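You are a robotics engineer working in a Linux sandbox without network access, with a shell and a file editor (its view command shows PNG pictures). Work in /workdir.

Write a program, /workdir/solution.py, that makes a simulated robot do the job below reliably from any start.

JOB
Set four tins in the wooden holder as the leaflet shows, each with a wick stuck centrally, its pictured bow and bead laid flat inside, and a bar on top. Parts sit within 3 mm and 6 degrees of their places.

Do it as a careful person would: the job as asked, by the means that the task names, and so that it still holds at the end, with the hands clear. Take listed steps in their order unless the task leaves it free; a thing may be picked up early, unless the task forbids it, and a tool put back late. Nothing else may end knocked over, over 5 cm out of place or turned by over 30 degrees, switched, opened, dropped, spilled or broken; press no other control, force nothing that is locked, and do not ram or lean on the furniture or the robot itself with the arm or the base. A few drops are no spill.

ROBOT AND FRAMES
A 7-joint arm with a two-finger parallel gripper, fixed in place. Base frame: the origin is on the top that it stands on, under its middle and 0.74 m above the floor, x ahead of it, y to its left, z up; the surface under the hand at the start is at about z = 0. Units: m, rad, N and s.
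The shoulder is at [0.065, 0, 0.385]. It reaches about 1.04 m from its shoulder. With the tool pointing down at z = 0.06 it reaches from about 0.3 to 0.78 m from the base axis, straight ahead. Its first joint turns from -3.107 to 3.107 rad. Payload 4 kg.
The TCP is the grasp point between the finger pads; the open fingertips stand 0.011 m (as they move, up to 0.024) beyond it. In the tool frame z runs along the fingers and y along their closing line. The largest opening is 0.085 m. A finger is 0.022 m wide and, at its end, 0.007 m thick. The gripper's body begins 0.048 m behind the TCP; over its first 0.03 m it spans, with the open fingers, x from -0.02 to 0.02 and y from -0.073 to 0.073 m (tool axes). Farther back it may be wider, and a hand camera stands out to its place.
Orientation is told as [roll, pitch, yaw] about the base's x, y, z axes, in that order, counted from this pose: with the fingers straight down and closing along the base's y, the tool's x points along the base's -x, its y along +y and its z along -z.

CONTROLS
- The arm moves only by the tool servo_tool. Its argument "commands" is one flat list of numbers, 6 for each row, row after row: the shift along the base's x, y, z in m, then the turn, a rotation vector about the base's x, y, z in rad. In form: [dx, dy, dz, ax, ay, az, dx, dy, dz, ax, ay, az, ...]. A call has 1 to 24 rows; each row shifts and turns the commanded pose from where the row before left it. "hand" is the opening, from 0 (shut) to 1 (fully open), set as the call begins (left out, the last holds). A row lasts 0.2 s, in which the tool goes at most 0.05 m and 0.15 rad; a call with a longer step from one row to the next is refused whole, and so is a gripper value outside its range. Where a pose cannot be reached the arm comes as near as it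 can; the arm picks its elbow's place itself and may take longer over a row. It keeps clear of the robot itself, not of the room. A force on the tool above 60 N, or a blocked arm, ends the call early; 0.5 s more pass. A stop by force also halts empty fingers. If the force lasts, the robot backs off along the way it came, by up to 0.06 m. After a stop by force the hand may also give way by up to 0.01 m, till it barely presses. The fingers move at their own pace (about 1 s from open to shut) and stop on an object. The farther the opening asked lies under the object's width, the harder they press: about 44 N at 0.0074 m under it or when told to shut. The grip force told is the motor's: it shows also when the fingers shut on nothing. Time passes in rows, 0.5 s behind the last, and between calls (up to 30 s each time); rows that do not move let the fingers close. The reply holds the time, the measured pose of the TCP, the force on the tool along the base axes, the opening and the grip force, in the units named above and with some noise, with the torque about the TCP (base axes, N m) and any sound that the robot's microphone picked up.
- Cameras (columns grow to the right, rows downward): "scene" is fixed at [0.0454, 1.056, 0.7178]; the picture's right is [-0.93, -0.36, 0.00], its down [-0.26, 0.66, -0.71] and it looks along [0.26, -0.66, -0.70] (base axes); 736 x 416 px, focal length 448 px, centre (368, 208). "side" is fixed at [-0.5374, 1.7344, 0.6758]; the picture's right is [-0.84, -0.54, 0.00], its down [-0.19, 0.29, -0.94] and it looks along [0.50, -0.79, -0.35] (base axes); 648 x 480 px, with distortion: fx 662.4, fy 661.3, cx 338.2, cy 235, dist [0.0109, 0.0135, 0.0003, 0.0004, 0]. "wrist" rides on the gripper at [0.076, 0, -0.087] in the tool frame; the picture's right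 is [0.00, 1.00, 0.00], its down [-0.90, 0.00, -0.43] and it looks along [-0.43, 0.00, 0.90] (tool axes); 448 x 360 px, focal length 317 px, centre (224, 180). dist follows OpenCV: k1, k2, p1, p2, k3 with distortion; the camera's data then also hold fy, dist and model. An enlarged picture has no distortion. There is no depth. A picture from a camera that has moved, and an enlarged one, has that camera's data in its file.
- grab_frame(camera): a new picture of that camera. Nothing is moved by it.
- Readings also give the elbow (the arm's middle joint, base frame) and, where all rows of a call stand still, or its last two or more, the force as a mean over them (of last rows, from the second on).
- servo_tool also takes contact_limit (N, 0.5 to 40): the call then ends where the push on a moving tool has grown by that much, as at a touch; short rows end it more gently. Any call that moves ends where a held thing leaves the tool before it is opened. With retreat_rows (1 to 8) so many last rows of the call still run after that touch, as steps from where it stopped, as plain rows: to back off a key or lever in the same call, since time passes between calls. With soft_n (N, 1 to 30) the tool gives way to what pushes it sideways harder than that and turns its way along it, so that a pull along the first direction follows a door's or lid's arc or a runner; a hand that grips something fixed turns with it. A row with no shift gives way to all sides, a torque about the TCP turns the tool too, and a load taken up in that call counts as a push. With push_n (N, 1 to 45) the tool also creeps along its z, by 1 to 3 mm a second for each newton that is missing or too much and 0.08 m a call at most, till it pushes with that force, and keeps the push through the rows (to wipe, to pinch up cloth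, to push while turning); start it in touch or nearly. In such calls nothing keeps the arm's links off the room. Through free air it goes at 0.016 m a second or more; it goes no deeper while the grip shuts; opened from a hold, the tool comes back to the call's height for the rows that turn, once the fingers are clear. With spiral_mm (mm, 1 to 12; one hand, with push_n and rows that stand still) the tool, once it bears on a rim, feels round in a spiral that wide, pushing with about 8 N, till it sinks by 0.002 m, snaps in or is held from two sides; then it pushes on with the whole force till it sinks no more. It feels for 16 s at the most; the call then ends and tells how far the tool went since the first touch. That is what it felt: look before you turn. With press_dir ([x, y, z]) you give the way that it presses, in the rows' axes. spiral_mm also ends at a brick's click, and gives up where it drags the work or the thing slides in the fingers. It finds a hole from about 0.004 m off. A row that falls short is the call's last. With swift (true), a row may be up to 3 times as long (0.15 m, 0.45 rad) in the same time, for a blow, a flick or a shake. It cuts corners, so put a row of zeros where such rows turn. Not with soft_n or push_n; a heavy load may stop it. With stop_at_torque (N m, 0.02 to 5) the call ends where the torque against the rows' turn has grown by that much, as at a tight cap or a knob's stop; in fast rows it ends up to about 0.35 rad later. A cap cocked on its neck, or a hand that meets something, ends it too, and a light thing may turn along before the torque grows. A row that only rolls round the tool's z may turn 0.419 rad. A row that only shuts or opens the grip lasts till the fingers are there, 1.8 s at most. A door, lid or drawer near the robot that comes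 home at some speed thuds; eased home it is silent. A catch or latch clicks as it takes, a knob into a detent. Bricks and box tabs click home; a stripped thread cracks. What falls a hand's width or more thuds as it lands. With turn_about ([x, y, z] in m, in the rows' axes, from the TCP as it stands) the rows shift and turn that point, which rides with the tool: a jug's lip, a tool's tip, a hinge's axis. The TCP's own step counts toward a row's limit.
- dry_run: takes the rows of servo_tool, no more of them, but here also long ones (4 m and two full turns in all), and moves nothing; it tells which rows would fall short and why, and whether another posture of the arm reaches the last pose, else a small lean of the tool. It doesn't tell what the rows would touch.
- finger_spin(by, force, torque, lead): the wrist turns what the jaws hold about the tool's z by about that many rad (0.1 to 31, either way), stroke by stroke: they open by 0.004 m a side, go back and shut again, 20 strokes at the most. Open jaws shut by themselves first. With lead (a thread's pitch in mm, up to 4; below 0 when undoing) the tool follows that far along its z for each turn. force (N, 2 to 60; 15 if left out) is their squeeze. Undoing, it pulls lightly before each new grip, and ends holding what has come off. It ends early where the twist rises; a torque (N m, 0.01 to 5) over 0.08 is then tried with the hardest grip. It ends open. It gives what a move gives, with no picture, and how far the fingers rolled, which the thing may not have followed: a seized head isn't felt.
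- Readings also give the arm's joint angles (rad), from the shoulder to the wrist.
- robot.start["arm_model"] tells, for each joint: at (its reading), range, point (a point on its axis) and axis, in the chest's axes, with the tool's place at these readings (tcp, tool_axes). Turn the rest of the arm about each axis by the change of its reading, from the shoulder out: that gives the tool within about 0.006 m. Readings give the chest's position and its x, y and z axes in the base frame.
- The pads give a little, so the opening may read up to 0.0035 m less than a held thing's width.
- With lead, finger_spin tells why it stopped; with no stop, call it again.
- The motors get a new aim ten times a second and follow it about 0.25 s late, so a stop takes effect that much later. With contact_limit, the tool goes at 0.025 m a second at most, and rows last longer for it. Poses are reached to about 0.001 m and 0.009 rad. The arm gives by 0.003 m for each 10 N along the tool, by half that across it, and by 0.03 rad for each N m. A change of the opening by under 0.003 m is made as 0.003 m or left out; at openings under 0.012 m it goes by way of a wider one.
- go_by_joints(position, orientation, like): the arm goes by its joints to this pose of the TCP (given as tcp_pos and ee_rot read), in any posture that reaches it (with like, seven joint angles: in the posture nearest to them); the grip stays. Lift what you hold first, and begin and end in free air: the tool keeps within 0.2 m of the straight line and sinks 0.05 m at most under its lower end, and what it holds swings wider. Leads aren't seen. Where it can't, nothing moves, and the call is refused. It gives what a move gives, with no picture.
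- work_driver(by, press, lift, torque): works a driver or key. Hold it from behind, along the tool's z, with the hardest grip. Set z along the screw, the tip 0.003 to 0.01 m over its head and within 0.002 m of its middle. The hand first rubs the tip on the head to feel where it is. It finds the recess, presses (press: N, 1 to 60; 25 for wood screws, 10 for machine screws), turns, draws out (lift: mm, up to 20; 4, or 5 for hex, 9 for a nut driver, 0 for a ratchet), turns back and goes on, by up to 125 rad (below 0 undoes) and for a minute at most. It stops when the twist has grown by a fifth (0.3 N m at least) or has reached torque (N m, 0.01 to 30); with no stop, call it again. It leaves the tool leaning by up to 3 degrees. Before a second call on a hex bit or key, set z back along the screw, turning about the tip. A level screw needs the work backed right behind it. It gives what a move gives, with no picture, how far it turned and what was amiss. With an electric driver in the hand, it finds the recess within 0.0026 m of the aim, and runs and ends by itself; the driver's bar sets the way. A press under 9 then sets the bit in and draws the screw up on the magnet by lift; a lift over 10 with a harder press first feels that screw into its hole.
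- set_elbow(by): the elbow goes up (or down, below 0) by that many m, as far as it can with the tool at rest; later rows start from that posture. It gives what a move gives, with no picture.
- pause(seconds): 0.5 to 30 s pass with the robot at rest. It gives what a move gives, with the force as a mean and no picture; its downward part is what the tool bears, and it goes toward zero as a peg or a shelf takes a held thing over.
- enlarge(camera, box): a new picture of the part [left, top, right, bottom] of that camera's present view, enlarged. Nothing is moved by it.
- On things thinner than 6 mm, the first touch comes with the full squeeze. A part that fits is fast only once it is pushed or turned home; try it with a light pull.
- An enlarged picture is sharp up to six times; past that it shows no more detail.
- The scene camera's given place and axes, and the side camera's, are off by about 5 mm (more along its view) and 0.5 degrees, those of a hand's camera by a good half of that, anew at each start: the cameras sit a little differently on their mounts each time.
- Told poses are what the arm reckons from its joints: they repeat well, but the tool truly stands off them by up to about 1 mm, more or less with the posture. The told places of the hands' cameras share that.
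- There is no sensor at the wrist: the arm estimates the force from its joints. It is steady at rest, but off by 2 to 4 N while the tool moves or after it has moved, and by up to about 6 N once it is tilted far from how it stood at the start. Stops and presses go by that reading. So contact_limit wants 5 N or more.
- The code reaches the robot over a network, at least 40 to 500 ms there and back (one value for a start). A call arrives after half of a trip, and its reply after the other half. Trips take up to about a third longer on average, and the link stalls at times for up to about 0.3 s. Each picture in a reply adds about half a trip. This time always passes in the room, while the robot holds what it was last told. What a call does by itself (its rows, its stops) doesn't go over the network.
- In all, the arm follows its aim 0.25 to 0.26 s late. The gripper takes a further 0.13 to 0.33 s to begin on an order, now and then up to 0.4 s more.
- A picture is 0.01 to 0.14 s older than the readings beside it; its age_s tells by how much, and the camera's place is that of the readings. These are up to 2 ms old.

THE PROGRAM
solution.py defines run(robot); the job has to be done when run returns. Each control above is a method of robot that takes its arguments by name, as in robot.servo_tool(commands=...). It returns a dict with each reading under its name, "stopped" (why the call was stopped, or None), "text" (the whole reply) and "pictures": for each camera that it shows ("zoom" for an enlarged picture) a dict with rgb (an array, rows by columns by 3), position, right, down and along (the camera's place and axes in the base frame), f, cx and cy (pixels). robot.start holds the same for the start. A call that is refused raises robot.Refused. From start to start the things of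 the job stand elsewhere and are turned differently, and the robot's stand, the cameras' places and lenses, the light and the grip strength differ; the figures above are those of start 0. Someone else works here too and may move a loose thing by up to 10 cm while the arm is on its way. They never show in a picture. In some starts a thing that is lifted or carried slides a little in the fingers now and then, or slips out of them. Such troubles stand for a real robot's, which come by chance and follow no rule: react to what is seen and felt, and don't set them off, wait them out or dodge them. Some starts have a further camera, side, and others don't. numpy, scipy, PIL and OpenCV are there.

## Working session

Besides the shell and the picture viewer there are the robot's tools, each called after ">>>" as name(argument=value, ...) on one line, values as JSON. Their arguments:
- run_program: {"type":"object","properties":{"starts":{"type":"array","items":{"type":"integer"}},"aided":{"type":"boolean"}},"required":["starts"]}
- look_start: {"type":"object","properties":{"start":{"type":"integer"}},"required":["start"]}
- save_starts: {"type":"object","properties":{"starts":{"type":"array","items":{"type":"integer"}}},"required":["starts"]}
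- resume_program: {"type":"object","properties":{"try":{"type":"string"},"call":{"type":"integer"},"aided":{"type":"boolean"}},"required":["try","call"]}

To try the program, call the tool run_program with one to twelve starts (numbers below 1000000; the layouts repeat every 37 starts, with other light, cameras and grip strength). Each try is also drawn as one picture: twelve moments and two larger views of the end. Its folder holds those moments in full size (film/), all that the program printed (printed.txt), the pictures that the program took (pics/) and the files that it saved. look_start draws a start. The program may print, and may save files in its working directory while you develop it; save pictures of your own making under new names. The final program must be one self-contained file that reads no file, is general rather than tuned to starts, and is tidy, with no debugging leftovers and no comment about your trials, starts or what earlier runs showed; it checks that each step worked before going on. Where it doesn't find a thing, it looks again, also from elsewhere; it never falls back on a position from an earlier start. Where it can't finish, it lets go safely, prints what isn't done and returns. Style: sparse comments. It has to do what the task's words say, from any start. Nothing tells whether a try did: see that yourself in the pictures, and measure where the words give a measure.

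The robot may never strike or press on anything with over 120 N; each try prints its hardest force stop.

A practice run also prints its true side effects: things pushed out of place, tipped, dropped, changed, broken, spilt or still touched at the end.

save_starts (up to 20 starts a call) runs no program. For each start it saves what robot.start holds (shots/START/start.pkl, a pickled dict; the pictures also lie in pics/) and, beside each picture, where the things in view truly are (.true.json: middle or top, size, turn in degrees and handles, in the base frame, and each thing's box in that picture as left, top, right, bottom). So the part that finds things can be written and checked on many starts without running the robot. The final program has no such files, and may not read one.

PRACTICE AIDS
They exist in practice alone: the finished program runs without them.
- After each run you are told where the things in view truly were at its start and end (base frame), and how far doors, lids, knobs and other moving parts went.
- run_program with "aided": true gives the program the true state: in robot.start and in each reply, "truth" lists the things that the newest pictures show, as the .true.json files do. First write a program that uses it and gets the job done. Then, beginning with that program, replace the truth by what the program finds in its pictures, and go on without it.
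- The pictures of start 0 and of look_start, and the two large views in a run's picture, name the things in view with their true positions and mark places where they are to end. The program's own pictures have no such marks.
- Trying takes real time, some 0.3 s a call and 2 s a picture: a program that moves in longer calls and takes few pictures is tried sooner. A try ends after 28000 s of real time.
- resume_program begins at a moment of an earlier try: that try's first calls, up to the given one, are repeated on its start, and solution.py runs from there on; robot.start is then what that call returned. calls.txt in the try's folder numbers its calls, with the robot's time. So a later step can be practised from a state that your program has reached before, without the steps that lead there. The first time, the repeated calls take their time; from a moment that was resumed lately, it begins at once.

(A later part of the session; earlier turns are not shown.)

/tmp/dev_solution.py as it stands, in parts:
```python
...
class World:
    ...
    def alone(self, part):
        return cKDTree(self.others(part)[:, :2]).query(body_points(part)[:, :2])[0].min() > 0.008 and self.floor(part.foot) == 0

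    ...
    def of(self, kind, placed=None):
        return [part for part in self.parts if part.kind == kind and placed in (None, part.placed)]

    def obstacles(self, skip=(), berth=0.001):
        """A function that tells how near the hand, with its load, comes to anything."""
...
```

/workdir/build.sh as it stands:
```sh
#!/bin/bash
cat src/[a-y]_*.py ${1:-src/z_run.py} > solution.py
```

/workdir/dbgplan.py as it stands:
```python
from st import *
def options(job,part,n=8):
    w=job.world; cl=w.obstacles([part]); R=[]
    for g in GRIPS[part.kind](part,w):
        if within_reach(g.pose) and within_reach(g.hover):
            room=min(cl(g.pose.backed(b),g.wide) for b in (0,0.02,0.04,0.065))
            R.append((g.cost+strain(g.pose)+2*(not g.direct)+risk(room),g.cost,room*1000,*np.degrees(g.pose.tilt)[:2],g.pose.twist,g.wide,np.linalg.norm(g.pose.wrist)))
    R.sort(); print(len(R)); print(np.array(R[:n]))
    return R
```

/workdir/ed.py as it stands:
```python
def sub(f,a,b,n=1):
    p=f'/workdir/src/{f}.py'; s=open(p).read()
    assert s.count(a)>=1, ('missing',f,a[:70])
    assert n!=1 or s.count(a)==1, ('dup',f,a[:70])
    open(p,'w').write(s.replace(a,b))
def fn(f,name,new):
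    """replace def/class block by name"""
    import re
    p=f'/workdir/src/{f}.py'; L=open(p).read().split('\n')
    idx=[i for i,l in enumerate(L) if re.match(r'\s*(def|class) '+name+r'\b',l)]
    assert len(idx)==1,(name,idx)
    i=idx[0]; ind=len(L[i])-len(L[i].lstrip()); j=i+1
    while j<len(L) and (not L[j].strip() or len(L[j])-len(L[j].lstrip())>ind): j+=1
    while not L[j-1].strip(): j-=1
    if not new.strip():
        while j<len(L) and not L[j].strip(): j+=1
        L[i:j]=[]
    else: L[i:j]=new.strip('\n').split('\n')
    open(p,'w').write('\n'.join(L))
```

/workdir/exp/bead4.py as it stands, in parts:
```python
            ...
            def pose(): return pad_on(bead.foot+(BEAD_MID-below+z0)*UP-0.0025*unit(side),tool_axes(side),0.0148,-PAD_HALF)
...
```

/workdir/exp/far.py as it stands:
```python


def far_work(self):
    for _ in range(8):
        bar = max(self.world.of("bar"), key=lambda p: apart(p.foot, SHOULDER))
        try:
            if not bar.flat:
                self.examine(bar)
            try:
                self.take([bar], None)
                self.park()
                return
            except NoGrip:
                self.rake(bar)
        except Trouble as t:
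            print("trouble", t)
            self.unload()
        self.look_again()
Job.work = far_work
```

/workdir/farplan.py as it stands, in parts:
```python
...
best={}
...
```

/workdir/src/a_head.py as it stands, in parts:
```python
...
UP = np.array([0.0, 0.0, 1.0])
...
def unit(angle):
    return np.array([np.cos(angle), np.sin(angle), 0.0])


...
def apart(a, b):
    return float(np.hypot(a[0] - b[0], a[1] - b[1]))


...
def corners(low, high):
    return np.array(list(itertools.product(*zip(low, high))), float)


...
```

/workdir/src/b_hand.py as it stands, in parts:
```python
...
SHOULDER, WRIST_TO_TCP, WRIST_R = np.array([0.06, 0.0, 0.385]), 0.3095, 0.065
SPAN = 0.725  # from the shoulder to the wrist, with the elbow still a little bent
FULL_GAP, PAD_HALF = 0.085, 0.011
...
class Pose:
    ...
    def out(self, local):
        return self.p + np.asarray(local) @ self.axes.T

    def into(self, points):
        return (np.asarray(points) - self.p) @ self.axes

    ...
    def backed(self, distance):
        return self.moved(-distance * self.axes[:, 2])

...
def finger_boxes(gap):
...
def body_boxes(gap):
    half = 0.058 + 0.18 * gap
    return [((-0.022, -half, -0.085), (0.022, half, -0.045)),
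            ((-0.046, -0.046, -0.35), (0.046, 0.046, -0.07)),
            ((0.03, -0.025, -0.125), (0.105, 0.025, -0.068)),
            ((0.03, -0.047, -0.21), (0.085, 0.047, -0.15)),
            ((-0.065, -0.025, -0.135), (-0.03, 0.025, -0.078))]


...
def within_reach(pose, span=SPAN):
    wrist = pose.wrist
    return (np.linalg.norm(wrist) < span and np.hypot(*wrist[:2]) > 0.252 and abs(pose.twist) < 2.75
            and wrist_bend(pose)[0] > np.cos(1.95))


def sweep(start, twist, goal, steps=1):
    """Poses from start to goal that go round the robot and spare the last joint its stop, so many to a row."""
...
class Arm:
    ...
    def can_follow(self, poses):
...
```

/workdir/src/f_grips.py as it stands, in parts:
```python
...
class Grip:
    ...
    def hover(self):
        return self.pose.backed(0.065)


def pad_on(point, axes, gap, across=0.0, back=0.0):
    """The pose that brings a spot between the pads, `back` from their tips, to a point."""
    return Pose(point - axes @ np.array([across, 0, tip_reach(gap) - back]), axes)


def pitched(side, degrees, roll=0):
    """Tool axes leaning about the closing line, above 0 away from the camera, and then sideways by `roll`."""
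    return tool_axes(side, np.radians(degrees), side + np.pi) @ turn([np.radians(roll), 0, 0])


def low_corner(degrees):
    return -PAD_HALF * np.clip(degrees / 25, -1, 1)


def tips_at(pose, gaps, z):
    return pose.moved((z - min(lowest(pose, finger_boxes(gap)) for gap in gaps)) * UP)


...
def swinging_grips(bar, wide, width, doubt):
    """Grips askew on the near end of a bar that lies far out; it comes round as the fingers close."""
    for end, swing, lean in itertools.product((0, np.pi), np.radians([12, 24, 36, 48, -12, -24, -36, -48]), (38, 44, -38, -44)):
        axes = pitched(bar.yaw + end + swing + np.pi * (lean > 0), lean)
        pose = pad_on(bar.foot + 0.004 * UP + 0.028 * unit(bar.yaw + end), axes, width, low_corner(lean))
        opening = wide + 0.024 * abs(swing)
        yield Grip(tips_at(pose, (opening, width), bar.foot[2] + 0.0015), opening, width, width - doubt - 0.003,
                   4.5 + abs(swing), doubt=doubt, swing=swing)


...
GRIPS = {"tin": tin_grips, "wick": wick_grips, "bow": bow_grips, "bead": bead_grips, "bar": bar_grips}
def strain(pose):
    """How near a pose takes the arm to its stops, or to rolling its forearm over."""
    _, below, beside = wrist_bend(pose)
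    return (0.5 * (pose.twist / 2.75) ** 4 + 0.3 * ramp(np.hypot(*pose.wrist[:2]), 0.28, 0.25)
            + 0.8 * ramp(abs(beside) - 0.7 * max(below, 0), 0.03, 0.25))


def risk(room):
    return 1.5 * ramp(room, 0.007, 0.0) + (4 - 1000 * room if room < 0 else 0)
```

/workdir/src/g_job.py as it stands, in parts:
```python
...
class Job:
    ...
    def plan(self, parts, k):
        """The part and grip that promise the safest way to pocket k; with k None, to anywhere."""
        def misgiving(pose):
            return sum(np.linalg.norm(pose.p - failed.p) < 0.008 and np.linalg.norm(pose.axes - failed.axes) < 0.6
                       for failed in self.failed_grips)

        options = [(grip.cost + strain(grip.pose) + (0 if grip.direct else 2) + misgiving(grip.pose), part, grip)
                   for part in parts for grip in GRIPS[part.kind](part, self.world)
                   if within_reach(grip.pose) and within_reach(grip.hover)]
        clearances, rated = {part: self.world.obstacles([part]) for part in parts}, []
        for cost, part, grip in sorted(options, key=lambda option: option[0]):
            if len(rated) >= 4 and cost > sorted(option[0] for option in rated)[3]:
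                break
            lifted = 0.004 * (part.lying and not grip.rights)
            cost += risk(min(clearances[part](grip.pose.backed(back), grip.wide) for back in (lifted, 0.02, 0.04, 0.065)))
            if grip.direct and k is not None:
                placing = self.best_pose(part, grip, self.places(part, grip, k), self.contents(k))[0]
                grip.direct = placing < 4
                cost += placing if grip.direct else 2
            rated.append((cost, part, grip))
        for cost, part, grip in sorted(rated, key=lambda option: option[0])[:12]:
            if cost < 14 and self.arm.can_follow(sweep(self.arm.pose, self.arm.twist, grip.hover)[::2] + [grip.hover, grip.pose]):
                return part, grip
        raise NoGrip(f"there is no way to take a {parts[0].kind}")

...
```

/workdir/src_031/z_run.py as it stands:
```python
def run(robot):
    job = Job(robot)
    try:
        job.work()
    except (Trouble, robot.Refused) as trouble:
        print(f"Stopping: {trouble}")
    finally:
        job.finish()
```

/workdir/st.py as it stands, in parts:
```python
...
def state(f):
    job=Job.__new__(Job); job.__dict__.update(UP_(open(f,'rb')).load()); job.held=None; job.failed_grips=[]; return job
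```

```bash
cd /workdir && sed -n 900,1270p src/g_job.py; cat src/z_run.py
```

```text
            return False
        finally:
            self.release(0.012)
            arm.shift(0.03 * UP, 0.012)

    def off_centre(self, k):
        """How far a tin stands from where it leaves its wick and its bow the most to spare."""
        wick, tin = self.done["wick"][k], self.done["tin"][k]
        return self.play[k] - np.clip(at_height(tin.foot + WICK_OUT * unit(self.holder.yaw) - wick.foot, 0.0) / 2, -0.0004, 0.0004)

    def centre(self, k):
        """Shuts the fingers on a tin's rim, which pushes it back to the middle of its pocket."""
        arm, tin, off = self.arm, self.done["tin"][k], self.off_centre(k)
        spot, way = at_height(self.world.pocket(k), tin.foot[2] + TIN_H - 0.0005), normal(at_height(off, 0.0))
        start = self.handiest([pad_on(spot, tool_axes(heading(way) + side), 0.057, back=0.009) for side in (np.pi / 2, -np.pi / 2)])
        arm.open_to(0.066)
        self.travel(start.moved(0.045 * UP))
        self.approach(start, -UP, 0.0)
        goal = self.look_at(tin).foot - off
        for retries in (2, 1, 0):
            arm.open_to(0.055)
            arm.rest(2)
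            miss = np.clip((goal - self.look_at(tin).foot) @ way, -0.0015, 0.0015)
            self.release(0.008)
            if abs(miss) < 0.0003 or not retries:
                break
            self.close_in(arm.pose.moved(miss * way), way)
        self.check(arm.shift(0.05 * UP, 0.016))
        self.inspect(k)

    def roll(self, bead, by):
        """Rolls a bead along under the shut fingertips; tells whether there was room for that."""
        arm, top, clearance = self.arm, bead.foot + BEAD_H * UP, self.world.obstacles([bead])
        starts = [pad_on(top - by / 2, tool_axes(heading(by) + flip), 0.0) for flip in (0, np.pi)]
        starts = [pose for pose in starts if all(within_reach(p) and clearance(p, 0.0) > 0.003 for p in (pose, pose.moved(2 * by)))]
        if not starts or self.world.floor(bead.foot + by + 0.008 * normal(by)) != bead.foot[2]:
            return False
        start = self.handiest(starts)
        arm.open_to(0.0)
        self.travel(start.moved(0.02 * UP))
        self.approach(start, -UP, 0.004)
        self.feel(-0.008 * UP)
        self.check(arm.shift(-0.0006 * UP))
        self.check(arm.shift(2 * by, 0.002))
        self.check(arm.shift(0.003 * UP, 0.001))
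        self.check(arm.shift(0.03 * UP))
        bead.foot = bead.foot + by
        return True

    def raking_ways(self, part):
        """The free ways along which a part may be shoved, each with a cost that favours the handier ends."""
        world, aim = self.world, heading(next(iter(self.free_spots(part)), SHOULDER) - part.foot)
        points, others = tab_ring(part.foot, part.axis, 12) if part.kind == "wick" else body_points(part), world.others(part)
        others = cKDTree(others[(others[:, 2] > world.floor(part.foot) + 0.002) & (others[:, 2] < 0.03), :2])
        for way, far in itertools.product(part.yaw + all_round(12), (0.06, 0.03)):
            by = far * unit(way)
            rooms = [others.query((points + share * by)[:, :2])[0].min() for share in np.linspace(0, 1, 7)]
            snag = max(0.0, min(rooms[0] - 0.001, 0.006) - min(rooms[1:]))
            if snag < 0.002:
                cost = abs(wrap(way - aim)) + 0.5 * (far < 0.05) + 500 * snag
                cost += 3 * (not self.handy(replace(part, foot=part.foot + 0.7 * by), part))
                if cost < 4.7:
                    yield cost, by

    def raking_stroke(self, part):
        """Where the shut fingertips go down, behind a part or inside a tin, and how far they then travel.

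        Where there is hardly room for that, they only just hook over a bar's edge, with the arm at full stretch.
        """
        world, points, fingers = self.world, body_points(part), finger_boxes(0.0)
        clearance, ways = world.obstacles([part]), list(self.raking_ways(part))
        for fine in (False, True):
            poses = [(cost, pose) for cost, pose in hooking_poses(part, fine) if clearance(pose.moved(0.02 * UP), 0.0) > -0.01]
            options = [(cost + extra, by, pose) for extra, by in ways for cost, pose in poses]
            rise, span = 0.0035 * (fine and part.kind == "bar"), 0.729 if fine else SPAN
            for _, by, pose in sorted(options, key=lambda option: option[0])[:3000]:
                pose, backs = pose.moved(rise * UP), np.outer(np.arange(0.0, 0.07, 0.0015), normal(by))
                back = next((back for back in backs if box_gap(pose.into(points + back), fingers[:2] + fingers[3:5]) > 0.003), backs[-1])
                tip = pose.out([0, 0, tip_reach(0.0)])
                start = tips_at(pose.moved(-back), [0.0], max(world.floor(tip - back), world.floor(tip)) + 0.0015 + rise)
                stroke = by + 0.004 * normal(by)
                if all(within_reach(p, span) and clearance(p, 0.0) > 0.003
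                       for p in (start.moved(shift + 0.003 * UP) for shift in (0 * UP, 0.03 * UP, stroke / 2, stroke))):
                    return start, stroke
        raise Trouble(f"a {part.kind} is out of reach")

    def rake(self, part):
        """Shoves a part that the hand cannot grip toward a handier place."""
        arm, (start, stroke) = self.arm, self.raking_stroke(part)
        arm.open_to(0.0)
        self.travel(start.moved(0.03 * UP))
        self.approach(start, -UP, 0.014)
        self.lost = True
        if self.feel(start.p - arm.pose.p - 0.005 * (part.kind == "tin") * UP):
            self.check(arm.shift((-0.002 if part.kind == "tin" else 0.0007) * UP))  # a tin that is held down cannot tip
        self.check(arm.shift(stroke, 0.005))
        self.check(arm.shift(0.002 * UP - 0.005 * normal(stroke)))
        self.check(arm.shift(0.04 * UP))

    def pouring_poses(self):
        """Poses over a bare place that take the held tin well past lying on its side."""
        clearance, options = self.world.obstacles([self.held]), []
        for (rank, spot), side, (lean, z) in itertools.product(enumerate(self.free_spots(self.held)[:90:6]), all_round(),
                                                               ((88, 0.068), (88, 0.1), (78, 0.06))):
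            poses = [Pose(spot + z * UP, pitched(side, a)) for a in np.linspace(0, lean, 5)]
            if all(within_reach(pose) for pose in poses):
                options.append((max(strain(pose) for pose in poses) + 0.03 * rank - lean / 15 + 20 * z, poses))
        for _, poses in sorted(options, key=lambda option: option[0]):
            if (all(clearance(pose, self.arm.gap) > 0.004 and pose.wrist[2] + SHOULDER[2] > WRIST_R + 0.01 for pose in poses[::-1])
                    and self.arm.can_follow(sweep(self.arm.pose, self.arm.twist, poses[0])[::3] + poses)):
                return poses
        raise Trouble("there is no room to tip a tin out")

    def tip_out(self, k):
        """Empties a tin over the bench and puts it back as it stood; its wick is stuck and stays."""
        while k in self.jolted and self.done["wick"][k]:
            self.secure(k)
        arm, world, tin, wick = self.arm, self.world, self.done["tin"][k], self.done["wick"][k]
        tin.flat = False
        try:
            self.take([tin], None)
        finally:
            tin.flat = True
        self.withdraw(k, *self.done)
        world.parts = [part for part in world.parts if part is tin or apart(part.middle, tin.foot) > TIN_R]
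        self.lost = True
        poses = self.pouring_poses()
        self.travel(poses[0])
        self.check(arm.follow(poses[1:]))
        self.check(arm.send([[0, 0, z, 0, 0, 0] for z in (0.015, -0.015) * 5]))
        self.check(arm.follow(poses[-2::-1]))
        self.travel(self.grip.pose.moved(0.03 * UP))
        self.seat(self.grip.pose)
        for part in filter(None, (tin, wick)):
            part.placed, self.done[part.kind][k] = True, part
        if wick:
            world.parts.append(wick)
            self.jolted.add(k)

    def examine(self, part):
        """Measures a fallen bow, bead or bar from three sides, and sees which way up it lies; gives the pictures."""
        world = self.world
        self.arm.open_to(FULL_GAP)
        for _ in range(2):
            expected = part.foot
            views = self.look_round(part.middle, {"bow": 0.03, "bead": 0.02, "bar": 0.05}[part.kind], 3)
            seen = self.refit(part, views)
            if seen.score < 0.75 and part.kind != "bar":
                seen = max(seen, self.refit(spot_near(views[0], expected, 0.035, part, world.palette), views), key=lambda fit: fit.score)
            self.update(part, seen)
            if apart(part.foot, expected) < (0.012 if part.kind == "bow" else 0.007):
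                break
        if part.kind == "bow":
            part.flat = lies_face_up(views, part, world.palette, world.of("wick"))
        return views

    def stand_up(self, bead):
        """Rolls a bead until its hole is upright, as far as there is room for that."""
        top, was, heads, radius = UP, bead.foot, 0, BEAD_R - 0.0002
        for _ in range(12):
            views = self.examine(bead)
            bore = fit_bore([(view, self.refit(bead, [view]).middle) for view in views])
            heads += bore[2] < 0
            bead.flat = bore[2] > 0.98 or heads > 2  # its two mouths may look alike
            if bead.flat:
                return
            top = turn(np.cross(UP, bead.foot - was) / radius) @ top
            top, was = -bore if bore[2] >= 0 and bore @ top < 0 else bore, bead.foot
            ways = all_round(8) if top[2] < -0.98 else [heading(top) + np.pi]
            if not any(self.roll(bead, 0.9 * radius * min(np.arccos(top[2]), 2.4) * unit(way)) for way in ways):
                return
        raise Trouble("a bead does not come upright")

    def withdraw(self, k, *kinds):
        """Counts these parts of pocket k as loose again."""
        for kind in kinds:
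            if self.done[kind][k]:
                self.done[kind][k].placed, self.done[kind][k] = False, None

    def remedy(self, k, attempt):
        """The correction that an open tin and its bow need next, or None."""
        bow, frame, slack = self.done["bow"][k], Frame(np.zeros(3), self.holder.yaw), 0.005 * attempt
        cramped = any(self.offset(part, k) > 0.85 for part in self.contents(k)) or not bow
        if cramped and not inside(frame.into(self.off_centre(k)), np.array([0.0006, 0.0008]) + 0.00005 * attempt):
            return self.centre
        if not bow or (self.offset(bow, k) < 0.93 + slack and self.skew(bow, k) < (0.97 if self.tilt(bow, k) else 0.8) + slack):
            return None
        x, y = frame.into(bow.foot - self.aim("bow", k))
        short = -0.003 < x < 0.0005 - 0.015 * min(abs(self.twist_off(bow)), 0.1)
        return self.push if short and abs(y) < 0.0018 and abs(self.twist_off(bow)) < 0.26 and attempt % 3 < 2 else self.drag

    def confirm(self, k):
        """Measures what is in pocket k. A tin or a bow is moved into its place; what else is amiss is done anew."""
        littered = self.inspect(k)
        wick, bow, bead, bar = (self.done[kind][k] for kind in ("wick", "bow", "bead", "bar"))
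        limits = ((wick, 1.0), (bow, 1.0), (bead, 0.97), (bar, 0.95))
        if littered and not bar:
            self.tip_out(k)
        elif not (bead or bar):
            self.adjust(k)
        elif littered or any(part and self.misfit(part, k) > most + 0.03 * self.redone[k] for part, most in limits):
            self.redone[k] += 1
            self.withdraw(k, "bar" if bar else "bead")
        elif k in self.jolted and not bar:
            self.secure(k)
        else:
            self.unchecked.discard(k)

    def adjust(self, k):
        """Corrects a tin with no bead in it yet."""
        tin, wick, bow = (self.done[kind][k] for kind in ("tin", "wick", "bow"))
        for attempt in range(12):
            if not self.done["wick"][k]:
                break
            x, y = Frame(tin.foot, self.holder.yaw).into(wick.foot)
            if (np.hypot(x, y) > 0.003 if bow else x > -0.0011 or np.hypot(x, y) > 0.0025) and self.redone[k] < 4:
                self.redone[k] += 1
                if bow:
                    self.tip_out(k)
                    return
                self.withdraw(k, "wick")
                break
            remedy = (k in self.jolted and self.secure) or (attempt < 10 and self.remedy(k, attempt))
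            if not remedy:
                break
            remedy(k)
        if bow and self.done["wick"][k] and self.misfit(bow, k) > 1.05:
            self.withdraw(k, "bow")
            self.fetched.pop(("bow", k), None)
        else:
            self.unchecked.discard(k)

    # ---- the steps

    def loose(self, kind, k):
        parts = self.world.of(kind, placed=False)
        if kind in ("bow", "bead"):
            inks = self.world.palette.inks[kind]

            def unlike(part, ink):
                return np.linalg.norm((part.tone - ink)[1:])

            parts = [part for part in parts if unlike(part, inks[k]) < min(0.45, 0.1 + min(unlike(part, ink) for ink in inks))]
        return parts

    def pockets_under(self, part, margin):
        distances = np.linalg.norm((body_points(part)[:, None] - self.holder.out(POCKETS))[..., :2], axis=-1)
        return set(np.flatnonzero(distances.min(0) < TIN_R + margin).tolist())

    def in_the_way(self, k):
        """The uppermost loose part in pocket k, or in or on its tin."""
        parts = [part for part in self.world.parts if not part.placed and part.kind != "tin"
                 and k in self.pockets_under(part, -0.004 if self.done["tin"][k] else 0.005)]
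        return sorted(parts, key=lambda part: -part.foot[2])[:1]

    def doubt(self, pockets):
        self.unchecked |= {k for k in pockets if self.done["tin"][k]}

    def dislodge(self, part):
        """Gets a part that the hand cannot grip to where it can."""
        k = next((k for k, tin in enumerate(self.done["tin"]) if tin and tin is self.world.tin_at(part.foot)), None)
        if k is None:
            self.rake(part)
            return
        self.doubt([k])
        if self.done["bar"][k]:
            self.withdraw(k, "bar")
        elif part.kind == "bow":
            self.world.parts.remove(part)  # the next look into the tin tells whether it may stay there
            self.ghosts.append(part)
        else:
            self.tip_out(k)

    def unload(self):
        """Puts down what is still held and gets the hand clear; tells whether a part was set down in good order."""
        arm = self.arm
        if self.held and self.holding():
            try:
                part = self.held
                self.check(arm.shift(0.02 * UP))
                self.park()
                part.flat = part.kind in ("tin", "wick")
                return True
            except Trouble:
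                arm.shift(-max(0.0, lowest(arm.pose, finger_boxes(arm.gap) + self.load())) * UP, 0.004, contact_limit=5)
                arm.open_to(arm.gap + 0.004)
        if self.held:
            self.held.flat, self.held = False, None
        arm.shift(0.04 * UP)
        return False

    def put(self, kind, k):
        """Fetches a part for pocket k; tells whether it went there, or only to where it is handier."""
        blocking = self.in_the_way(k)
        parts = blocking or self.loose(kind, k)
        if not parts:
            self.doubt(range(4))
            self.ghosts = [ghost for ghost in self.ghosts if ghost.kind != kind] + [ghost for ghost in self.ghosts if ghost.kind == kind][1:]
            raise Trouble(f"no {kind} was found")
        parts = [part for part in parts if part.flat] or parts[:1]
        first, in_tin = parts[0], self.world.tin_at(parts[0].foot) in filter(None, self.done["tin"])
        try:
            if in_tin and (first.kind == "bow" or sum(apart(pose.p, first.middle) < 0.03 for pose in self.failed_grips) > 2):
                raise NoGrip()
            if not first.flat and first.kind != "bead":
                self.examine(first)
            elif not first.flat and not blocking and not in_tin:
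                self.stand_up(first)
            ready = first.flat and (not blocking or first.kind == kind == "wick")
            self.take([first] if kind == "bead" else parts, k if ready else None)
        except NoGrip:
            self.dislodge(first)
            return False
        part = self.held
        self.doubt(self.pockets_under(part, 0.003))
        if part.kind == kind:
            self.fetched[kind, k] = part
        if not ready or not self.grip.direct:
            self.park()
            return False
        part.foot, part.yaw = getattr(self, "put_" + kind)(k)
        part.axis, part.placed, self.done[kind][k] = UP.copy(), True, part
        return True

    def step(self, kind, k):
        """Puts a part in its place, unless it is there, and checks its pocket."""
        try:
            if self.lost:
                self.look_again()
            if (self.done[kind][k] and not self.in_the_way(k)) or self.put(kind, k):
                self.doubt([k])
                self.confirm(k)
        except (Trouble, self.robot.Refused) as trouble:
            print(f"{kind} {k + 1}: {trouble}")
            self.setbacks[kind, k] += 1
            if self.setbacks[kind, k] >= 12:
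                raise Trouble(f"{kind} {k + 1} could not be put in") from trouble
            if isinstance(trouble, Gone):
                self.withdraw(k, *list(self.done)[list(self.done).index(trouble.part.kind):])
            self.doubt([k])
            self.lost |= not self.unload()

    def work(self):
        """Goes by the leaflet's order, and looks into each tin once more at the end."""
        tries, reviewed = Counter(), False
        while True:
            tasks = [(kind, k) for k in sorted(self.unchecked) for kind in list(self.done)[::-1] if self.done[kind][k]]
            tasks += [(kind, k) for kind, k in itertools.product(self.done, range(4)) if not self.done[kind][k]]
            if not tasks and reviewed:
                return
            if not tasks:
                self.unchecked, reviewed = set(range(4)), True
                continue
            tries[tasks[0]] += 1
            if tries[tasks[0]] > 40:
                raise Trouble(f"{tasks[0][0]} {tasks[0][1] + 1} does not come right")
            self.step(*tasks[0])

    def finish(self):
        self.unload()
        self.arm.shift(max(0.0, 0.2 - self.arm.pose.p[2]) * UP, 0.03)
        undone = [f"{kind} {k + 1}" for kind, parts in self.done.items() for k, part in enumerate(parts)
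                  if not part or self.misfit(part, k) > 1]
        print("Not done: " + ", ".join(undone) if undone else "All four tins are ready.")


def run(robot):
    job = Job(robot)
    try:
        job.get_bearings()
        job.work()
    except (Trouble, robot.Refused) as trouble:
        print(f"Stopping: {trouble}")
    finally:
        job.finish()
```

```bash
cd /workdir && cp -r src src_bak_110 && python - <<'E'
from ed import *
sub('b_hand','''    return [((-0.022, -half, -0.085), (0.022, half, -0.045)),
            ((-0.046, -0.046, -0.35), (0.046, 0.046, -0.07)),
''','''    wrist = [((-x, -y, -0.35), (x, y, -0.07)) for x, y in ((0.046, 0.018), (0.0425, 0.0325), (0.0325, 0.0425), (0.018, 0.046))]
    return [((-0.022, -half, -0.085), (0.022, half, -0.045)), *wrist,
''')
E
./build.sh && time python farplan.py
```

```text
4 [236. 302.] 42 [(4.0, 5.0, 0.0, 38.0, 26.0), (4.5, 1.0, 0.0, 38.0, 26.0)]
9 [252. 258.] 19 [(15.5, -4.0, 0.0, 44.0, 26.0), (23.4, -11.0, 0.0, 40.0, 26.0)]
   a bar is out of reach
12 [240. 249.] 56 [(6.8, 5.0, 0.0, 40.0, 26.0), (7.0, 1.0, 0.0, 40.0, 26.0)]
14 [211. 290.] 157 [(21.1, -12.0, 0.0, 38.0, 85.0), (21.2, -12.0, 0.0, 38.0, 85.0)]
   rake 1.8 s [0.46 0.8  0.03] [ 35.36 -35.36   0.  ] -0.16811710539672298 0.7601847017461462 0.6936606577549639 [-0.05 -0.04  0.  ] 0.005802197650179897
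18 [196. 349.] 164 [(24.5, -15.0, 0.0, 38.0, 85.0), (28.0, -19.0, 0.0, 44.0, 85.0)]
   rake 1.7 s [0.5  0.81 0.03] [ 35.36 -35.36   0.  ] 0.3934671537704464 0.33575829107224886 0.7171980988984574 [-0.05 -0.04  0.  ] 0.010430089319419487
22 [202. 315.] 168 [(7.4, 35.0, 36.0, 38.0, 41.0), (7.6, 34.0, 48.0, 38.0, 46.0)]
23 [244. 276.] 24 [(11.1, 0.0, 0.0, 44.0, 26.0), (11.2, -1.0, 0.0, 38.0, 26.0)]
30 [278. 270.] 118 [(30.2, -21.0, 0.0, 38.0, 85.0), (31.5, -22.0, 0.0, 38.0, 85.0)]
   rake 6.5 s [0.56 0.75 0.03] [ 22.11 -44.84   0.  ] -0.8910249523062514 0.7262461380091835 0.7272911417405357 [-0.03 -0.02  0.  ] 0.008479071683828512
    then 268 270 140 [(45.0, -36.0, 0.0, 30.0, 85.0), (46.4, -37.0, 0.0, 38.0, 85.0)]
   a bar is out of reach
    then 262 268 158 [(30.3, -17.0, 48.0, 38.0, 46.0), (30.6, -17.0, 48.0, 38.0, 46.0)]
   a bar is out of reach
    then 255 265 175 [(27.1, -14.0, 0.0, 45.0, 26.0), (27.7, -17.0, 0.0, 40.0, 26.0)]
   rake [0.5  0.74 0.03] [ 12.94 -48.3    0.  ] [-0.   -0.03  0.  ]
Counter({(0.405, 25): 4, (0.405, 15): 4, (0.305, 25): 1})
31 [272. 260.] 15 [(13.4, -1.0, 0.0, 45.0, 26.0), (15.7, -4.0, 0.0, 40.0, 26.0)]
real	0m57.625s
user	0m57.575s
sys	0m0.083s
```

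```bash
cd /workdir && cp src_bak_110/b_hand.py src/b_hand.py && ./build.sh && cat > farwhy.py <<'E'
from farplan import *
def why(w,part,pose,gap):
    names=['f0','f1','f2','f3','f4','f5','body','wrist','cam','camback','side']
    boxes=finger_boxes(gap)+body_boxes(gap)
    body=pose.out(np.vstack([corners(*b) for b in body_boxes(gap)]))
    rear=(w.wall-0.005-w.holder.into(body)[:,0].max(), w.wall-0.005-w.holder.into(SHOULDER+pose.wrist)[0]-WRIST_R)
    loc=pose.into(w.furniture); out=[]
    for n,b in zip(names,boxes):
        be=np.maximum(np.subtract(b[0],loc),loc-b[1]); d=np.where(be.max(1)<0,be.max(1),np.linalg.norm(np.maximum(be,0),axis=1))
        k=d.argmin()
        if d[k]<0.012: out.append((n,round(d[k]*1000),np.round(w.holder.into(w.furniture[k])*1000).tolist(),round(w.furniture[k][2]*1000)))
    return np.round(np.array(rear)*1000),round(body[:,2].min()*1000),out
for k,alts in ((9,[None]),(31,[None]),(23,[None]),(30,[None,(268,270,140),(262,268,158),(255,265,175)])):
    job=state(best[k][1]); w=job.world
    if not hasattr(w,'wall'): w.wall=0.36
    part=max(w.of('bar'),key=lambda p:apart(p.foot,SHOULDER)); w.parts=[part]
    print(k,'wall',w.wall,'leaflet',w.holder.into(w.leaflet.origin),np.degrees(w.leaflet.yaw-w.holder.yaw),'shoulder',w.holder.into(SHOULDER))
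    for a in alts:
        if a: part.foot=w.holder.out([a[0]/1000,a[1]/1000]); part.yaw=np.radians(a[2])
        cl=w.obstacles([part]); R=[]
        for g in GRIPS['bar'](part,w):
            if within_reach(g.pose,0.733) and within_reach(g.hover,0.733):
                room,b=min((cl(g.pose.backed(b),g.wide),b) for b in (0,0.02,0.04,0.065))
                R.append((g.cost+strain(g.pose)+2*(not g.direct)+risk(room),room,b,g))
        R.sort(key=lambda r:r[0])
        for c,room,b,g in R[:3]:
            print('  ',a,round(c,1),round(room*1000),b,'span',round(np.linalg.norm(g.pose.wrist),4),round(np.linalg.norm(g.hover.wrist),4),'swing',round(np.degrees(g.swing)),'wide',g.wide,'wrist',np.round(w.holder.into(SHOULDER+g.pose.wrist)*1000),why(w,part,g.pose.backed(b),g.wide))
E
time python farwhy.py
```

```text
9 wall 0.36 leaflet [ 0.2 -0. ] 0.0005353846022283634 shoulder [-0.23 -0.5 ]
   None 15.5 -4 0 span 0.7249 0.6908 swing 0 wide 0.026 wrist [  6. 172.] (array([111., 284.]), 38, [('f1', 7, [215.0, 210.0], 21), ('f2', 1, [226.0, 210.0], 42)])
   None 20.3 -10 0 span 0.7298 0.6954 swing 0 wide 0.026 wrist [ 14. 175.] (array([103., 276.]), 38, [('f1', 8, [219.0, 210.0], 28), ('f2', -5, [226.0, 210.0], 42)])
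   None 23.4 -11 0 span 0.6904 0.6473 swing 0 wide 0.026 wrist [ 59. 117.] (array([ 86., 231.]), 41, [('f0', 8, [215.0, 210.0], 21), ('f1', 2, [219.0, 210.0], 28), ('f2', -6, [226.0, 202.0], 42), ('body', 6, [237.0, 170.0], 63)])
31 wall 0.40800000000000003 leaflet [ 0.21 -0.02] -0.00804838420613646 shoulder [-0.24 -0.51]
   None 13.4 -1 0 span 0.7101 0.6649 swing 0 wide 0.026 wrist [ 44. 126.] (array([131., 294.]), 35, [('f2', 4, [223.0, 190.0], 21), ('body', 5, [246.0, 174.0], 63)])
   None 15.7 -3 0 span 0.7319 0.6904 swing 12 wide 0.03102654824574367 wrist [ 46. 150.] (array([130., 292.]), 38, [('f2', 4, [231.0, 190.0], 35), ('body', 2, [249.0, 182.0], 70)])
   None 15.7 -4 0 span 0.7233 0.6814 swing 0 wide 0.026 wrist [ 70. 133.] (array([117., 268.]), 41, [('f2', 5, [227.0, 190.0], 28), ('body', 1, [249.0, 174.0], 70)])
23 wall 0.412266309569587 leaflet [0.21 0.02] 358.45915179207276 shoulder [-0.18 -0.5 ]
   None 11.1 0 0 span 0.7116 0.6761 swing 0 wide 0.026 wrist [ 15. 172.] (array([161., 328.]), 38, [('f0', 10, [222.0, 234.0], 7), ('f1', 5, [225.0, 234.0], 14), ('f2', 6, [240.0, 225.0], 42)])
   None 11.2 -1 0 span 0.7201 0.6881 swing 0 wide 0.026 wrist [ 32. 180.] (array([154., 310.]), 49, [('f0', 9, [222.0, 234.0], 7), ('f1', 4, [222.0, 234.0], 7), ('f2', 8, [240.0, 225.0], 42)])
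   None 11.7 -2 0 span 0.7253 0.6931 swing 0 wide 0.026 wrist [ 39. 183.] (array([147., 303.]), 49, [('f0', 10, [222.0, 234.0], 7), ('f1', 5, [225.0, 234.0], 14), ('f2', 3, [240.0, 225.0], 42)])
30 wall 0.3517834534218742 leaflet [ 0.15 -0.01] 1.5274671874432901 shoulder [-0.23 -0.45]
   None 35.0 -26 0.04 span 0.7268 0.6875 swing 0 wide 0.085 wrist [111. 183.] (array([ 41., 192.]), 73, [('body', 7, [202.0, 203.0], 105), ('wrist', -21, [205.0, 203.0], 112), ('camback', 6, [261.0, 205.0], 216), ('side', -4, [194.0, 203.0], 91)])
   None 36.5 -27 0 span 0.7228 0.6835 swing 0 wide 0.085 wrist [107. 181.] (array([ 23., 175.]), 41, [('wrist', -22, [202.0, 203.0], 105), ('camback', -7, [235.0, 204.0], 167), ('side', -8, [187.0, 203.0], 77)])
   None 36.6 -27 0 span 0.7187 0.6795 swing 0 wide 0.085 wrist [103. 178.] (array([ 28., 179.]), 41, [('wrist', -22, [202.0, 203.0], 105), ('camback', -7, [239.0, 204.0], 174), ('side', -9, [183.0, 203.0], 70)])
   (268, 270, 140) 51.3 -42 0.04 span 0.7248 0.6872 swing 0 wide 0.085 wrist [168. 151.] (array([ 36., 126.]), 82, [('body', 7, [209.0, 204.0], 119), ('wrist', -37, [224.0, 204.0], 146), ('cam', 10, [242.0, 204.0], 181), ('camback', -8, [265.0, 205.0], 223), ('side', -14, [206.0, 180.0], 112)])
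   (268, 270, 140) 51.3 -42 0.04 span 0.7297 0.6921 swing 0 wide 0.085 wrist [171. 155.] (array([ 33., 123.]), 82, [('body', 12, [209.0, 204.0], 119), ('wrist', -37, [224.0, 204.0], 146), ('camback', -10, [261.0, 205.0], 216), ('side', -15, [206.0, 188.0], 112)])
   (268, 270, 140) 54.1 -45 0 span 0.7198 0.6822 swing 0 wide 0.085 wrist [165. 147.] (array([ 27., 117.]), 47, [('wrist', -40, [220.0, 204.0], 139), ('camback', -15, [254.0, 205.0], 202), ('side', -15, [198.0, 187.0], 98)])
   (262, 268, 158) 23.0 -10 0 span 0.7294 0.6982 swing 36 wide 0.041079644737231004 wrist [ 19. 224.] (array([ 86., 263.]), 38, [('body', -5, [183.0, 203.0], 70)])
   (262, 268, 158) 23.2 -10 0 span 0.7294 0.6982 swing 36 wide 0.041079644737231004 wrist [ 19. 224.] (array([119., 263.]), 3, [('body', -5, [183.0, 203.0], 70)])
   (262, 268, 158) 30.3 -17 0.02 span 0.7111 0.6747 swing 48 wide 0.04610619298297468 wrist [ 59. 192.] (array([ 80., 234.]), 65, [('body', -12, [198.0, 203.0], 98), ('wrist', 4, [194.0, 203.0], 91)])
   (255, 265, 175) 27.1 -14 0 span 0.7165 0.6871 swing 0 wide 0.026 wrist [ -5. 218.] (array([107., 287.]), 35, [('body', -9, [183.0, 203.0], 70), ('wrist', 5, [202.0, 203.0], 105)])
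   (255, 265, 175) 27.7 -17 0.02 span 0.7249 0.6951 swing 0 wide 0.026 wrist [ 42. 214.] (array([ 84., 252.]), 56, [('body', -12, [191.0, 203.0], 84), ('wrist', -2, [209.0, 204.0], 119), ('cam', 7, [242.0, 204.0], 181)])
   (255, 265, 175) 27.8 -16 0 span 0.7191 0.6902 swing 0 wide 0.026 wrist [ 21. 216.] (array([ 93., 260.]), 41, [('body', -11, [183.0, 203.0], 70), ('wrist', 1, [202.0, 203.0], 105)])
real	0m2.073s
user	0m2.205s
sys	0m0.046s
```

```bash
cd /workdir && cat > farbroad.py <<'E'
from farplan import *
job=state(best[30][1]); w=job.world
part=max(w.of('bar'),key=lambda p:apart(p.foot,SHOULDER)); w.parts=[part]
for a in ((278,270,118),(272,270,130),(268,270,140),(265,269,150),(262,268,158),(258,266,167),(255,265,175)):
    part.foot=w.holder.out([a[0]/1000,a[1]/1000]); part.yaw=np.radians(a[2]); bar=part
    cl=w.obstacles([part]); R=[]
    for end,swing,lean,roll,spot in itertools.product((0,),np.radians(np.arange(-12,73,6)),(38,44,50,-38,-44,-50),(0,12,-12,20,-20),(0.028,0.036)):
        axes=pitched(bar.yaw+end+swing+np.pi*(lean>0),lean,roll)
        pose=pad_on(bar.foot+0.004*UP+spot*unit(bar.yaw+end),axes,0.014,low_corner(lean))
        op=0.026+0.024*abs(swing)
        pose=tips_at(pose,(op,0.014),0.0015)
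        if within_reach(pose,0.731):
            R.append((round(1000*min(cl(pose.backed(b),op) for b in (0,0.02,0.04,0.065))),round(np.degrees(swing)),lean,roll,spot,round(float(np.linalg.norm(pose.wrist)),4)))
    R.sort(reverse=True); print(a,R[:6])
E
time python farbroad.py
```

```text
(278, 270, 118) [(-4, 66, 50, 12, 0.036, 0.7286), (-10, 54, 50, 20, 0.028, 0.7266), (-12, 66, 50, 12, 0.028, 0.7235), (-12, 60, 50, 20, 0.036, 0.712), (-13, 66, 44, 12, 0.028, 0.7287), (-13, 66, -44, -12, 0.028, 0.7287)]
(272, 270, 130) [(-4, 42, 50, 20, 0.036, 0.724), (-5, 54, 50, 12, 0.036, 0.7206), (-6, 54, 44, 12, 0.036, 0.7253), (-6, 54, -44, -12, 0.036, 0.7253), (-6, 42, 44, 20, 0.036, 0.7235), (-6, 42, -44, -20, 0.036, 0.7235)]
(268, 270, 140) [(-3, 30, 50, 20, 0.036, 0.7246), (-4, 72, 50, -12, 0.036, 0.7272), (-4, 42, 50, 12, 0.036, 0.7205), (-5, 42, 44, 12, 0.036, 0.7242), (-5, 42, -44, -12, 0.036, 0.7242), (-5, 30, 44, 20, 0.036, 0.7229)]
(265, 269, 150) [(-4, 60, 50, -12, 0.036, 0.7267), (-4, 18, 50, 20, 0.036, 0.7244), (-5, 72, 50, -20, 0.036, 0.7175), (-5, 72, 44, -20, 0.028, 0.7305), (-5, 72, -44, 20, 0.028, 0.7305), (-5, 30, 50, 12, 0.036, 0.7198)]
(262, 268, 158) [(-4, 60, 50, -20, 0.036, 0.726), (-5, 18, 50, 12, 0.036, 0.7279), (-6, 66, 44, -20, 0.036, 0.7184), (-6, 66, -44, 20, 0.036, 0.7184), (-6, 54, 44, -12, 0.036, 0.7258), (-6, 54, -44, 12, 0.036, 0.7258)]
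(258, 266, 167) [(-7, 48, 50, -20, 0.036, 0.7294), (-7, 6, 50, 12, 0.036, 0.7309), (-8, 24, 44, 0, 0.036, 0.7309), (-8, 24, -44, 0, 0.036, 0.7309), (-8, 6, 44, 12, 0.036, 0.73), (-8, 6, -44, -12, 0.036, 0.73)]
(255, 265, 175) [(-7, -12, 50, 20, 0.036, 0.7223), (-10, 30, 50, -12, 0.036, 0.7238), (-11, 48, 38, -20, 0.036, 0.7246), (-11, 48, 38, -20, 0.028, 0.7265), (-11, 48, -38, 20, 0.036, 0.7246), (-11, 48, -38, 20, 0.028, 0.7265)]
real	0m9.015s
user	0m9.146s
sys	0m0.072s
```

```bash
cd /workdir && python - <<'E'
from ed import *
sub('g_job','''            if cost < 14 and self.arm.can_follow(sweep(self.arm.pose, self.arm.twist, grip.hover)[::2] + [grip.hover, grip.pose]):
''','''            path = sweep(self.arm.pose, self.arm.twist, grip.hover)[::2] + [grip.hover, grip.pose]
            if cost < (17.5 if part.kind == "bar" and self.world.alone(part) else 14) and self.arm.can_follow(path):
''')
sub('f_grips','''    for end, swing, lean in itertools.product((0, np.pi), np.radians([12, 24, 36, 48, -12, -24, -36, -48]), (38, 44, -38, -44)):
        axes = pitched(bar.yaw + end + swing + np.pi * (lean > 0), lean)
        pose = pad_on(bar.foot + 0.004 * UP + 0.028 * unit(bar.yaw + end), axes, width, low_corner(lean))
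        opening = wide + 0.024 * abs(swing)
        yield Grip(tips_at(pose, (opening, width), bar.foot[2] + 0.0015), opening, width, width - doubt - 0.003,
                   4.5 + abs(swing), doubt=doubt, swing=swing)
''','''    slants = [(lean, 0, 0.028) for lean in (38, 44, -38, -44)] + [(50, roll, 0.033) for roll in (0, 12, -12, 20, -20)]
    for end, swing, (lean, roll, spot) in itertools.product((0, np.pi), np.radians(np.arange(-48, 49, 6)), slants):
        axes = pitched(bar.yaw + end + swing + np.pi * (lean > 0), lean, roll)
        pose = pad_on(bar.foot + 0.004 * UP + spot * unit(bar.yaw + end), axes, width, low_corner(lean))
        opening = wide + 0.024 * abs(swing)
        yield Grip(tips_at(pose, (opening, width), bar.foot[2] + 0.0015), opening, width, width - doubt - 0.003,
                   4.5 + abs(swing) + abs(roll) / 40 + 0.3 * (lean > 45), doubt=doubt, swing=swing)
''')
E
./build.sh && time python farplan.py; sed -i 's/range(8)/range(4)/' exp/far.py; cat exp/dev.py | head -80
```

```text
4 [236. 302.] 42 [(4.0, 5.0, 0.0, 38.0, 26.0), (4.5, 1.0, 0.0, 38.0, 26.0)]
9 [252. 258.] 19 [(14.6, -1.0, 24.0, 53.0, 36.0), (15.5, -4.0, 0.0, 44.0, 26.0)]
   a bar is out of reach
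12 [240. 249.] 56 [(6.8, 5.0, 0.0, 40.0, 26.0), (7.0, 1.0, 0.0, 40.0, 26.0)]
14 [211. 290.] 157 [(8.5, 21.0, 24.0, 53.0, 36.0), (8.5, 24.0, 36.0, 51.0, 41.0)]
18 [196. 349.] 164 [(8.4, 21.0, 18.0, 53.0, 34.0), (8.4, 24.0, 30.0, 51.0, 39.0)]
22 [202. 315.] 168 [(7.3, 35.0, 30.0, 38.0, 39.0), (7.4, 35.0, 36.0, 38.0, 41.0)]
23 [244. 276.] 24 [(9.5, 2.0, 18.0, 53.0, 34.0), (11.1, 0.0, 0.0, 44.0, 26.0)]
30 [278. 270.] 118 [(36.5, -27.0, 0.0, 38.0, 85.0), (36.6, -27.0, 0.0, 38.0, 85.0)]
   rake 6.3 s [0.56 0.75 0.03] [ 22.11 -44.84   0.  ] -0.8910249523062514 0.7262461380091835 0.7272911417405357 [-0.03 -0.02  0.  ] 0.008479071683828512
    then 268 270 140 [(19.1, -5.0, 30.0, 53.0, 39.0), (20.0, -6.0, 42.0, 51.0, 44.0)]
   a bar is out of reach
    then 262 268 158 [(22.2, -8.0, 36.0, 50.0, 41.0), (24.9, -11.0, 12.0, 53.0, 31.0)]
   a bar is out of reach
    then 255 265 175 [(23.5, -10.0, -12.0, 53.0, 31.0), (25.4, -11.0, 30.0, 51.0, 39.0)]
   a bar is out of reach
Counter({(0.405, 25): 4, (0.405, 15): 4, (0.305, 25): 1})
31 [272. 260.] 15 [(9.3, 1.0, -6.0, 51.0, 29.0), (13.4, -1.0, 0.0, 45.0, 26.0)]
import time, pickle
np.set_printoptions(suppress=True, linewidth=200, precision=2)
class PK(pickle.Pickler):
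    def persistent_id(self,o):
        if isinstance(o,type) and globals().get(o.__name__) is o: return o.__name__
class UP_(pickle.Unpickler):
    def persistent_load(self,name): return globals()[name]
import builtins
class Proxy:
    def __init__(s,r): s.r,s.n,s.truth=r,0,None
    def __getattr__(s,k):
        f=getattr(s.r,k)
        if k in('start','Refused'): return f
        def g(**kw):
            s.n+=1; rep=f(**kw)
            if k not in('enlarge','grab_frame','dry_run'):
                c=np.reshape(kw.get('commands',[0]*6),(-1,6))
                builtins.print(s.n,f"{rep['clock']:.0f}s",k[:5],len(c),np.round(c.sum(0)*1000,1),'->',np.round(np.array(rep['tcp_pos'])*1000,1),np.round(np.array(rep['ee_rot'])*1000),'q',np.round(rep['joint angles'],2),'F',np.round(rep['wrist_force']),rep['finger_gap'],(rep['stopped'] or '')[:60],file=TRACE,flush=True)
            if rep.get('truth') and k in('enlarge','grab_frame'): s.truth=rep['truth']
            return rep
        return g
def run(robot):
    global TRACE; TRACE=open('trace.txt','w')
    robot=Proxy(robot)
    if 'STATES' in globals():
        globals()['STATE']=STATES[min(STATES,key=lambda t:abs(t-robot.r.start['clock']))]
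        robot.start=dict(robot.r.start,pictures={'wrist':dict(rgb=np.zeros((360,448,3)),f=316.9,cx=224.,cy=180.)})
    job = Job(robot); t0=time.time(); LOG=open('log.txt','w'); VIEWS=[]
    def log(*a): print(f'{job.arm.reply["clock"]:.0f}s', *a, file=LOG, flush=True)
    def loc(p):
        h=job.world.holder
        return f'{p.kind} {np.append(h.into(p.foot),p.foot[2])*1000} yaw {np.degrees(wrap(p.yaw-h.yaw)):.1f}'+(f' ax {p.axis}' if p.kind=='wick' else '')+f' sc {p.score:.2f}'
    def hook(obj,name,after):
        f=getattr(obj,name)
        def g(*a,**k):
            r=f(*a,**k); after(r,*a,**k); return r
        setattr(obj,name,g)
    hook(job,'take_stock',lambda r,v:(log('STOCK',round(time.time()-t0),*['\n    '+loc(p) for p in job.world.parts if not p.placed]),pickle.dump(([(x.rgb.clip(0,255).astype(np.uint8),x.told,x.f,x.centre,x.gap) for x in v],job.mount,job.holder.origin,job.holder.yaw),open(f'survey{job.surveys}.pkl','wb'))))
    hook(job,'apply',lambda r,m,h,v:log('mount',m*1000,h.origin*1000,np.degrees(h.yaw)))
    hook(job,'plan',lambda r,ps,k:log('PLAN',k,loc(r[0]),'cost',round(r[1].cost,2),'direct',r[1].direct,'rights',r[1].rights,'lean',np.degrees(r[1].pose.tilt).round(),'twist',round(r[1].pose.twist,2),'w',r[1].wide))
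    n=[0]
    def true(p):
        T=robot.truth; T=T.get('things',[]) if isinstance(T,dict) else T or []
        T=[t for t in T if p.kind==t['name'].split()[-1]]
        if not T: return ''
        t=min(T,key=lambda t:apart(t['centre'],p.middle)); h=job.world.holder
        if apart(t['centre'],p.middle)>0.03: return ''
        return f"TRUE {np.append(h.into(np.array(t['centre'])),t['centre'][2])*1000} yaw {np.degrees(wrap(np.radians(t['yaw']+90)-h.yaw)):.0f} tilt {t['tilt']}"
    def seen(r,p,**k): log('  look #%d'%n[0],loc(r),'d',np.round(job.world.holder.into(r.foot)-job.world.holder.into(p.foot),5)*1000,round(np.degrees(wrap(r.yaw-p.yaw)),1),true(r))
    step=job.step; job.true=true
    def dumped(kind,k):
        if time.time()-t0>globals().get('LIMIT',9e9): raise Trouble('dev time limit')
        PK(open(f'state_{kind}{k}_{robot.n}.pkl','wb')).dump({a:getattr(job,a) for a in('mount','world','done','holder','ghosts','surveys','play','unchecked','jolted','fetched','label_errors','bow_back')}); step(kind,k)
    job.step=dumped
    hook(job,'look_at',seen)
    def keep(r,*a): VIEWS.append((r.rgb.astype(np.uint8),r.told,r.f,r.centre,r.gap)); n[0]=len(VIEWS)-1
    hook(job,'close_up',keep)
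    hook(job,'feel',lambda r,by:log('  feel',by*1000,r,'z',round(job.arm.pose.p[2]*1000,1),'F',job.arm.force))
    hook(job,'close_in',lambda r,g,*a:log('  feel closein',job.holder.into(job.arm.pose.p)*1000-job.holder.into(g.p)*1000,round((job.arm.pose.p-g.p)[2]*1000,2)))
    hook(job,'take',lambda r,*a:log('  took gap',job.arm.gap,job.arm.reply['grip_force'],'q',np.round(job.arm.reply['joint angles'],1)))
    hook(job,"lifts_tin",lambda r,k,*a:log("  lifts",r,*a))
    def before(name):
        f=getattr(job,name)
        def g(*a,**k):
            log('  W',name,*[loc(x) if isinstance(x,Part) else x for x in a],round(job.bow_back*1000,2) if name=='push' else ''); return f(*a,**k)
        g.__name__=name; setattr(job,name,g)
    for name in('push','drag','secure','press_home','tip_out','rake','dislodge','centre'): before(name)
    def near(r):
        PK(open(f'near{job.surveys}.pkl','wb')).dump(([(x.rgb.clip(0,255).astype(np.uint8),x.told,x.f,x.centre,x.gap) for x in r],job.mount,job.world,robot.truth))
    hook(job,'holder_views',near)
    drops=dict(min(DROPS.items(),key=lambda d:np.linalg.norm(np.subtract(d[0],robot.r.start['tcp_pos'])))[1]) if 'DROPS' in globals() else {}
    carry=job.carry_over
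    def dropping(k,rise):
        place=carry(k,rise); d=drops.pop((job.held.kind,k),None)
        if d:
            p=job.in_hand(); arm=job.arm
            job.travel(carried(arm.pose,p,Frame(p.foot,job.holder.yaw).out(np.array(d[:2])/1000,p.foot[2]+(d[3]/1000 if d[3:] else 0)),p.yaw+np.radians(d[2])))
            arm.open_to(arm.gap+0.012); arm.rest(2); raise Trouble('INJECTED drop')
        return place
    job.carry_over=dropping
real	0m52.736s
user	0m52.814s
sys	0m0.076s
```

```bash
cd /workdir && sed -i 's/cost < (17.5 if/cost < (20 if/' src/g_job.py && ./build.sh exp/dev.py && cat exp/far.py >> solution.py
```

```text
(no output)
```

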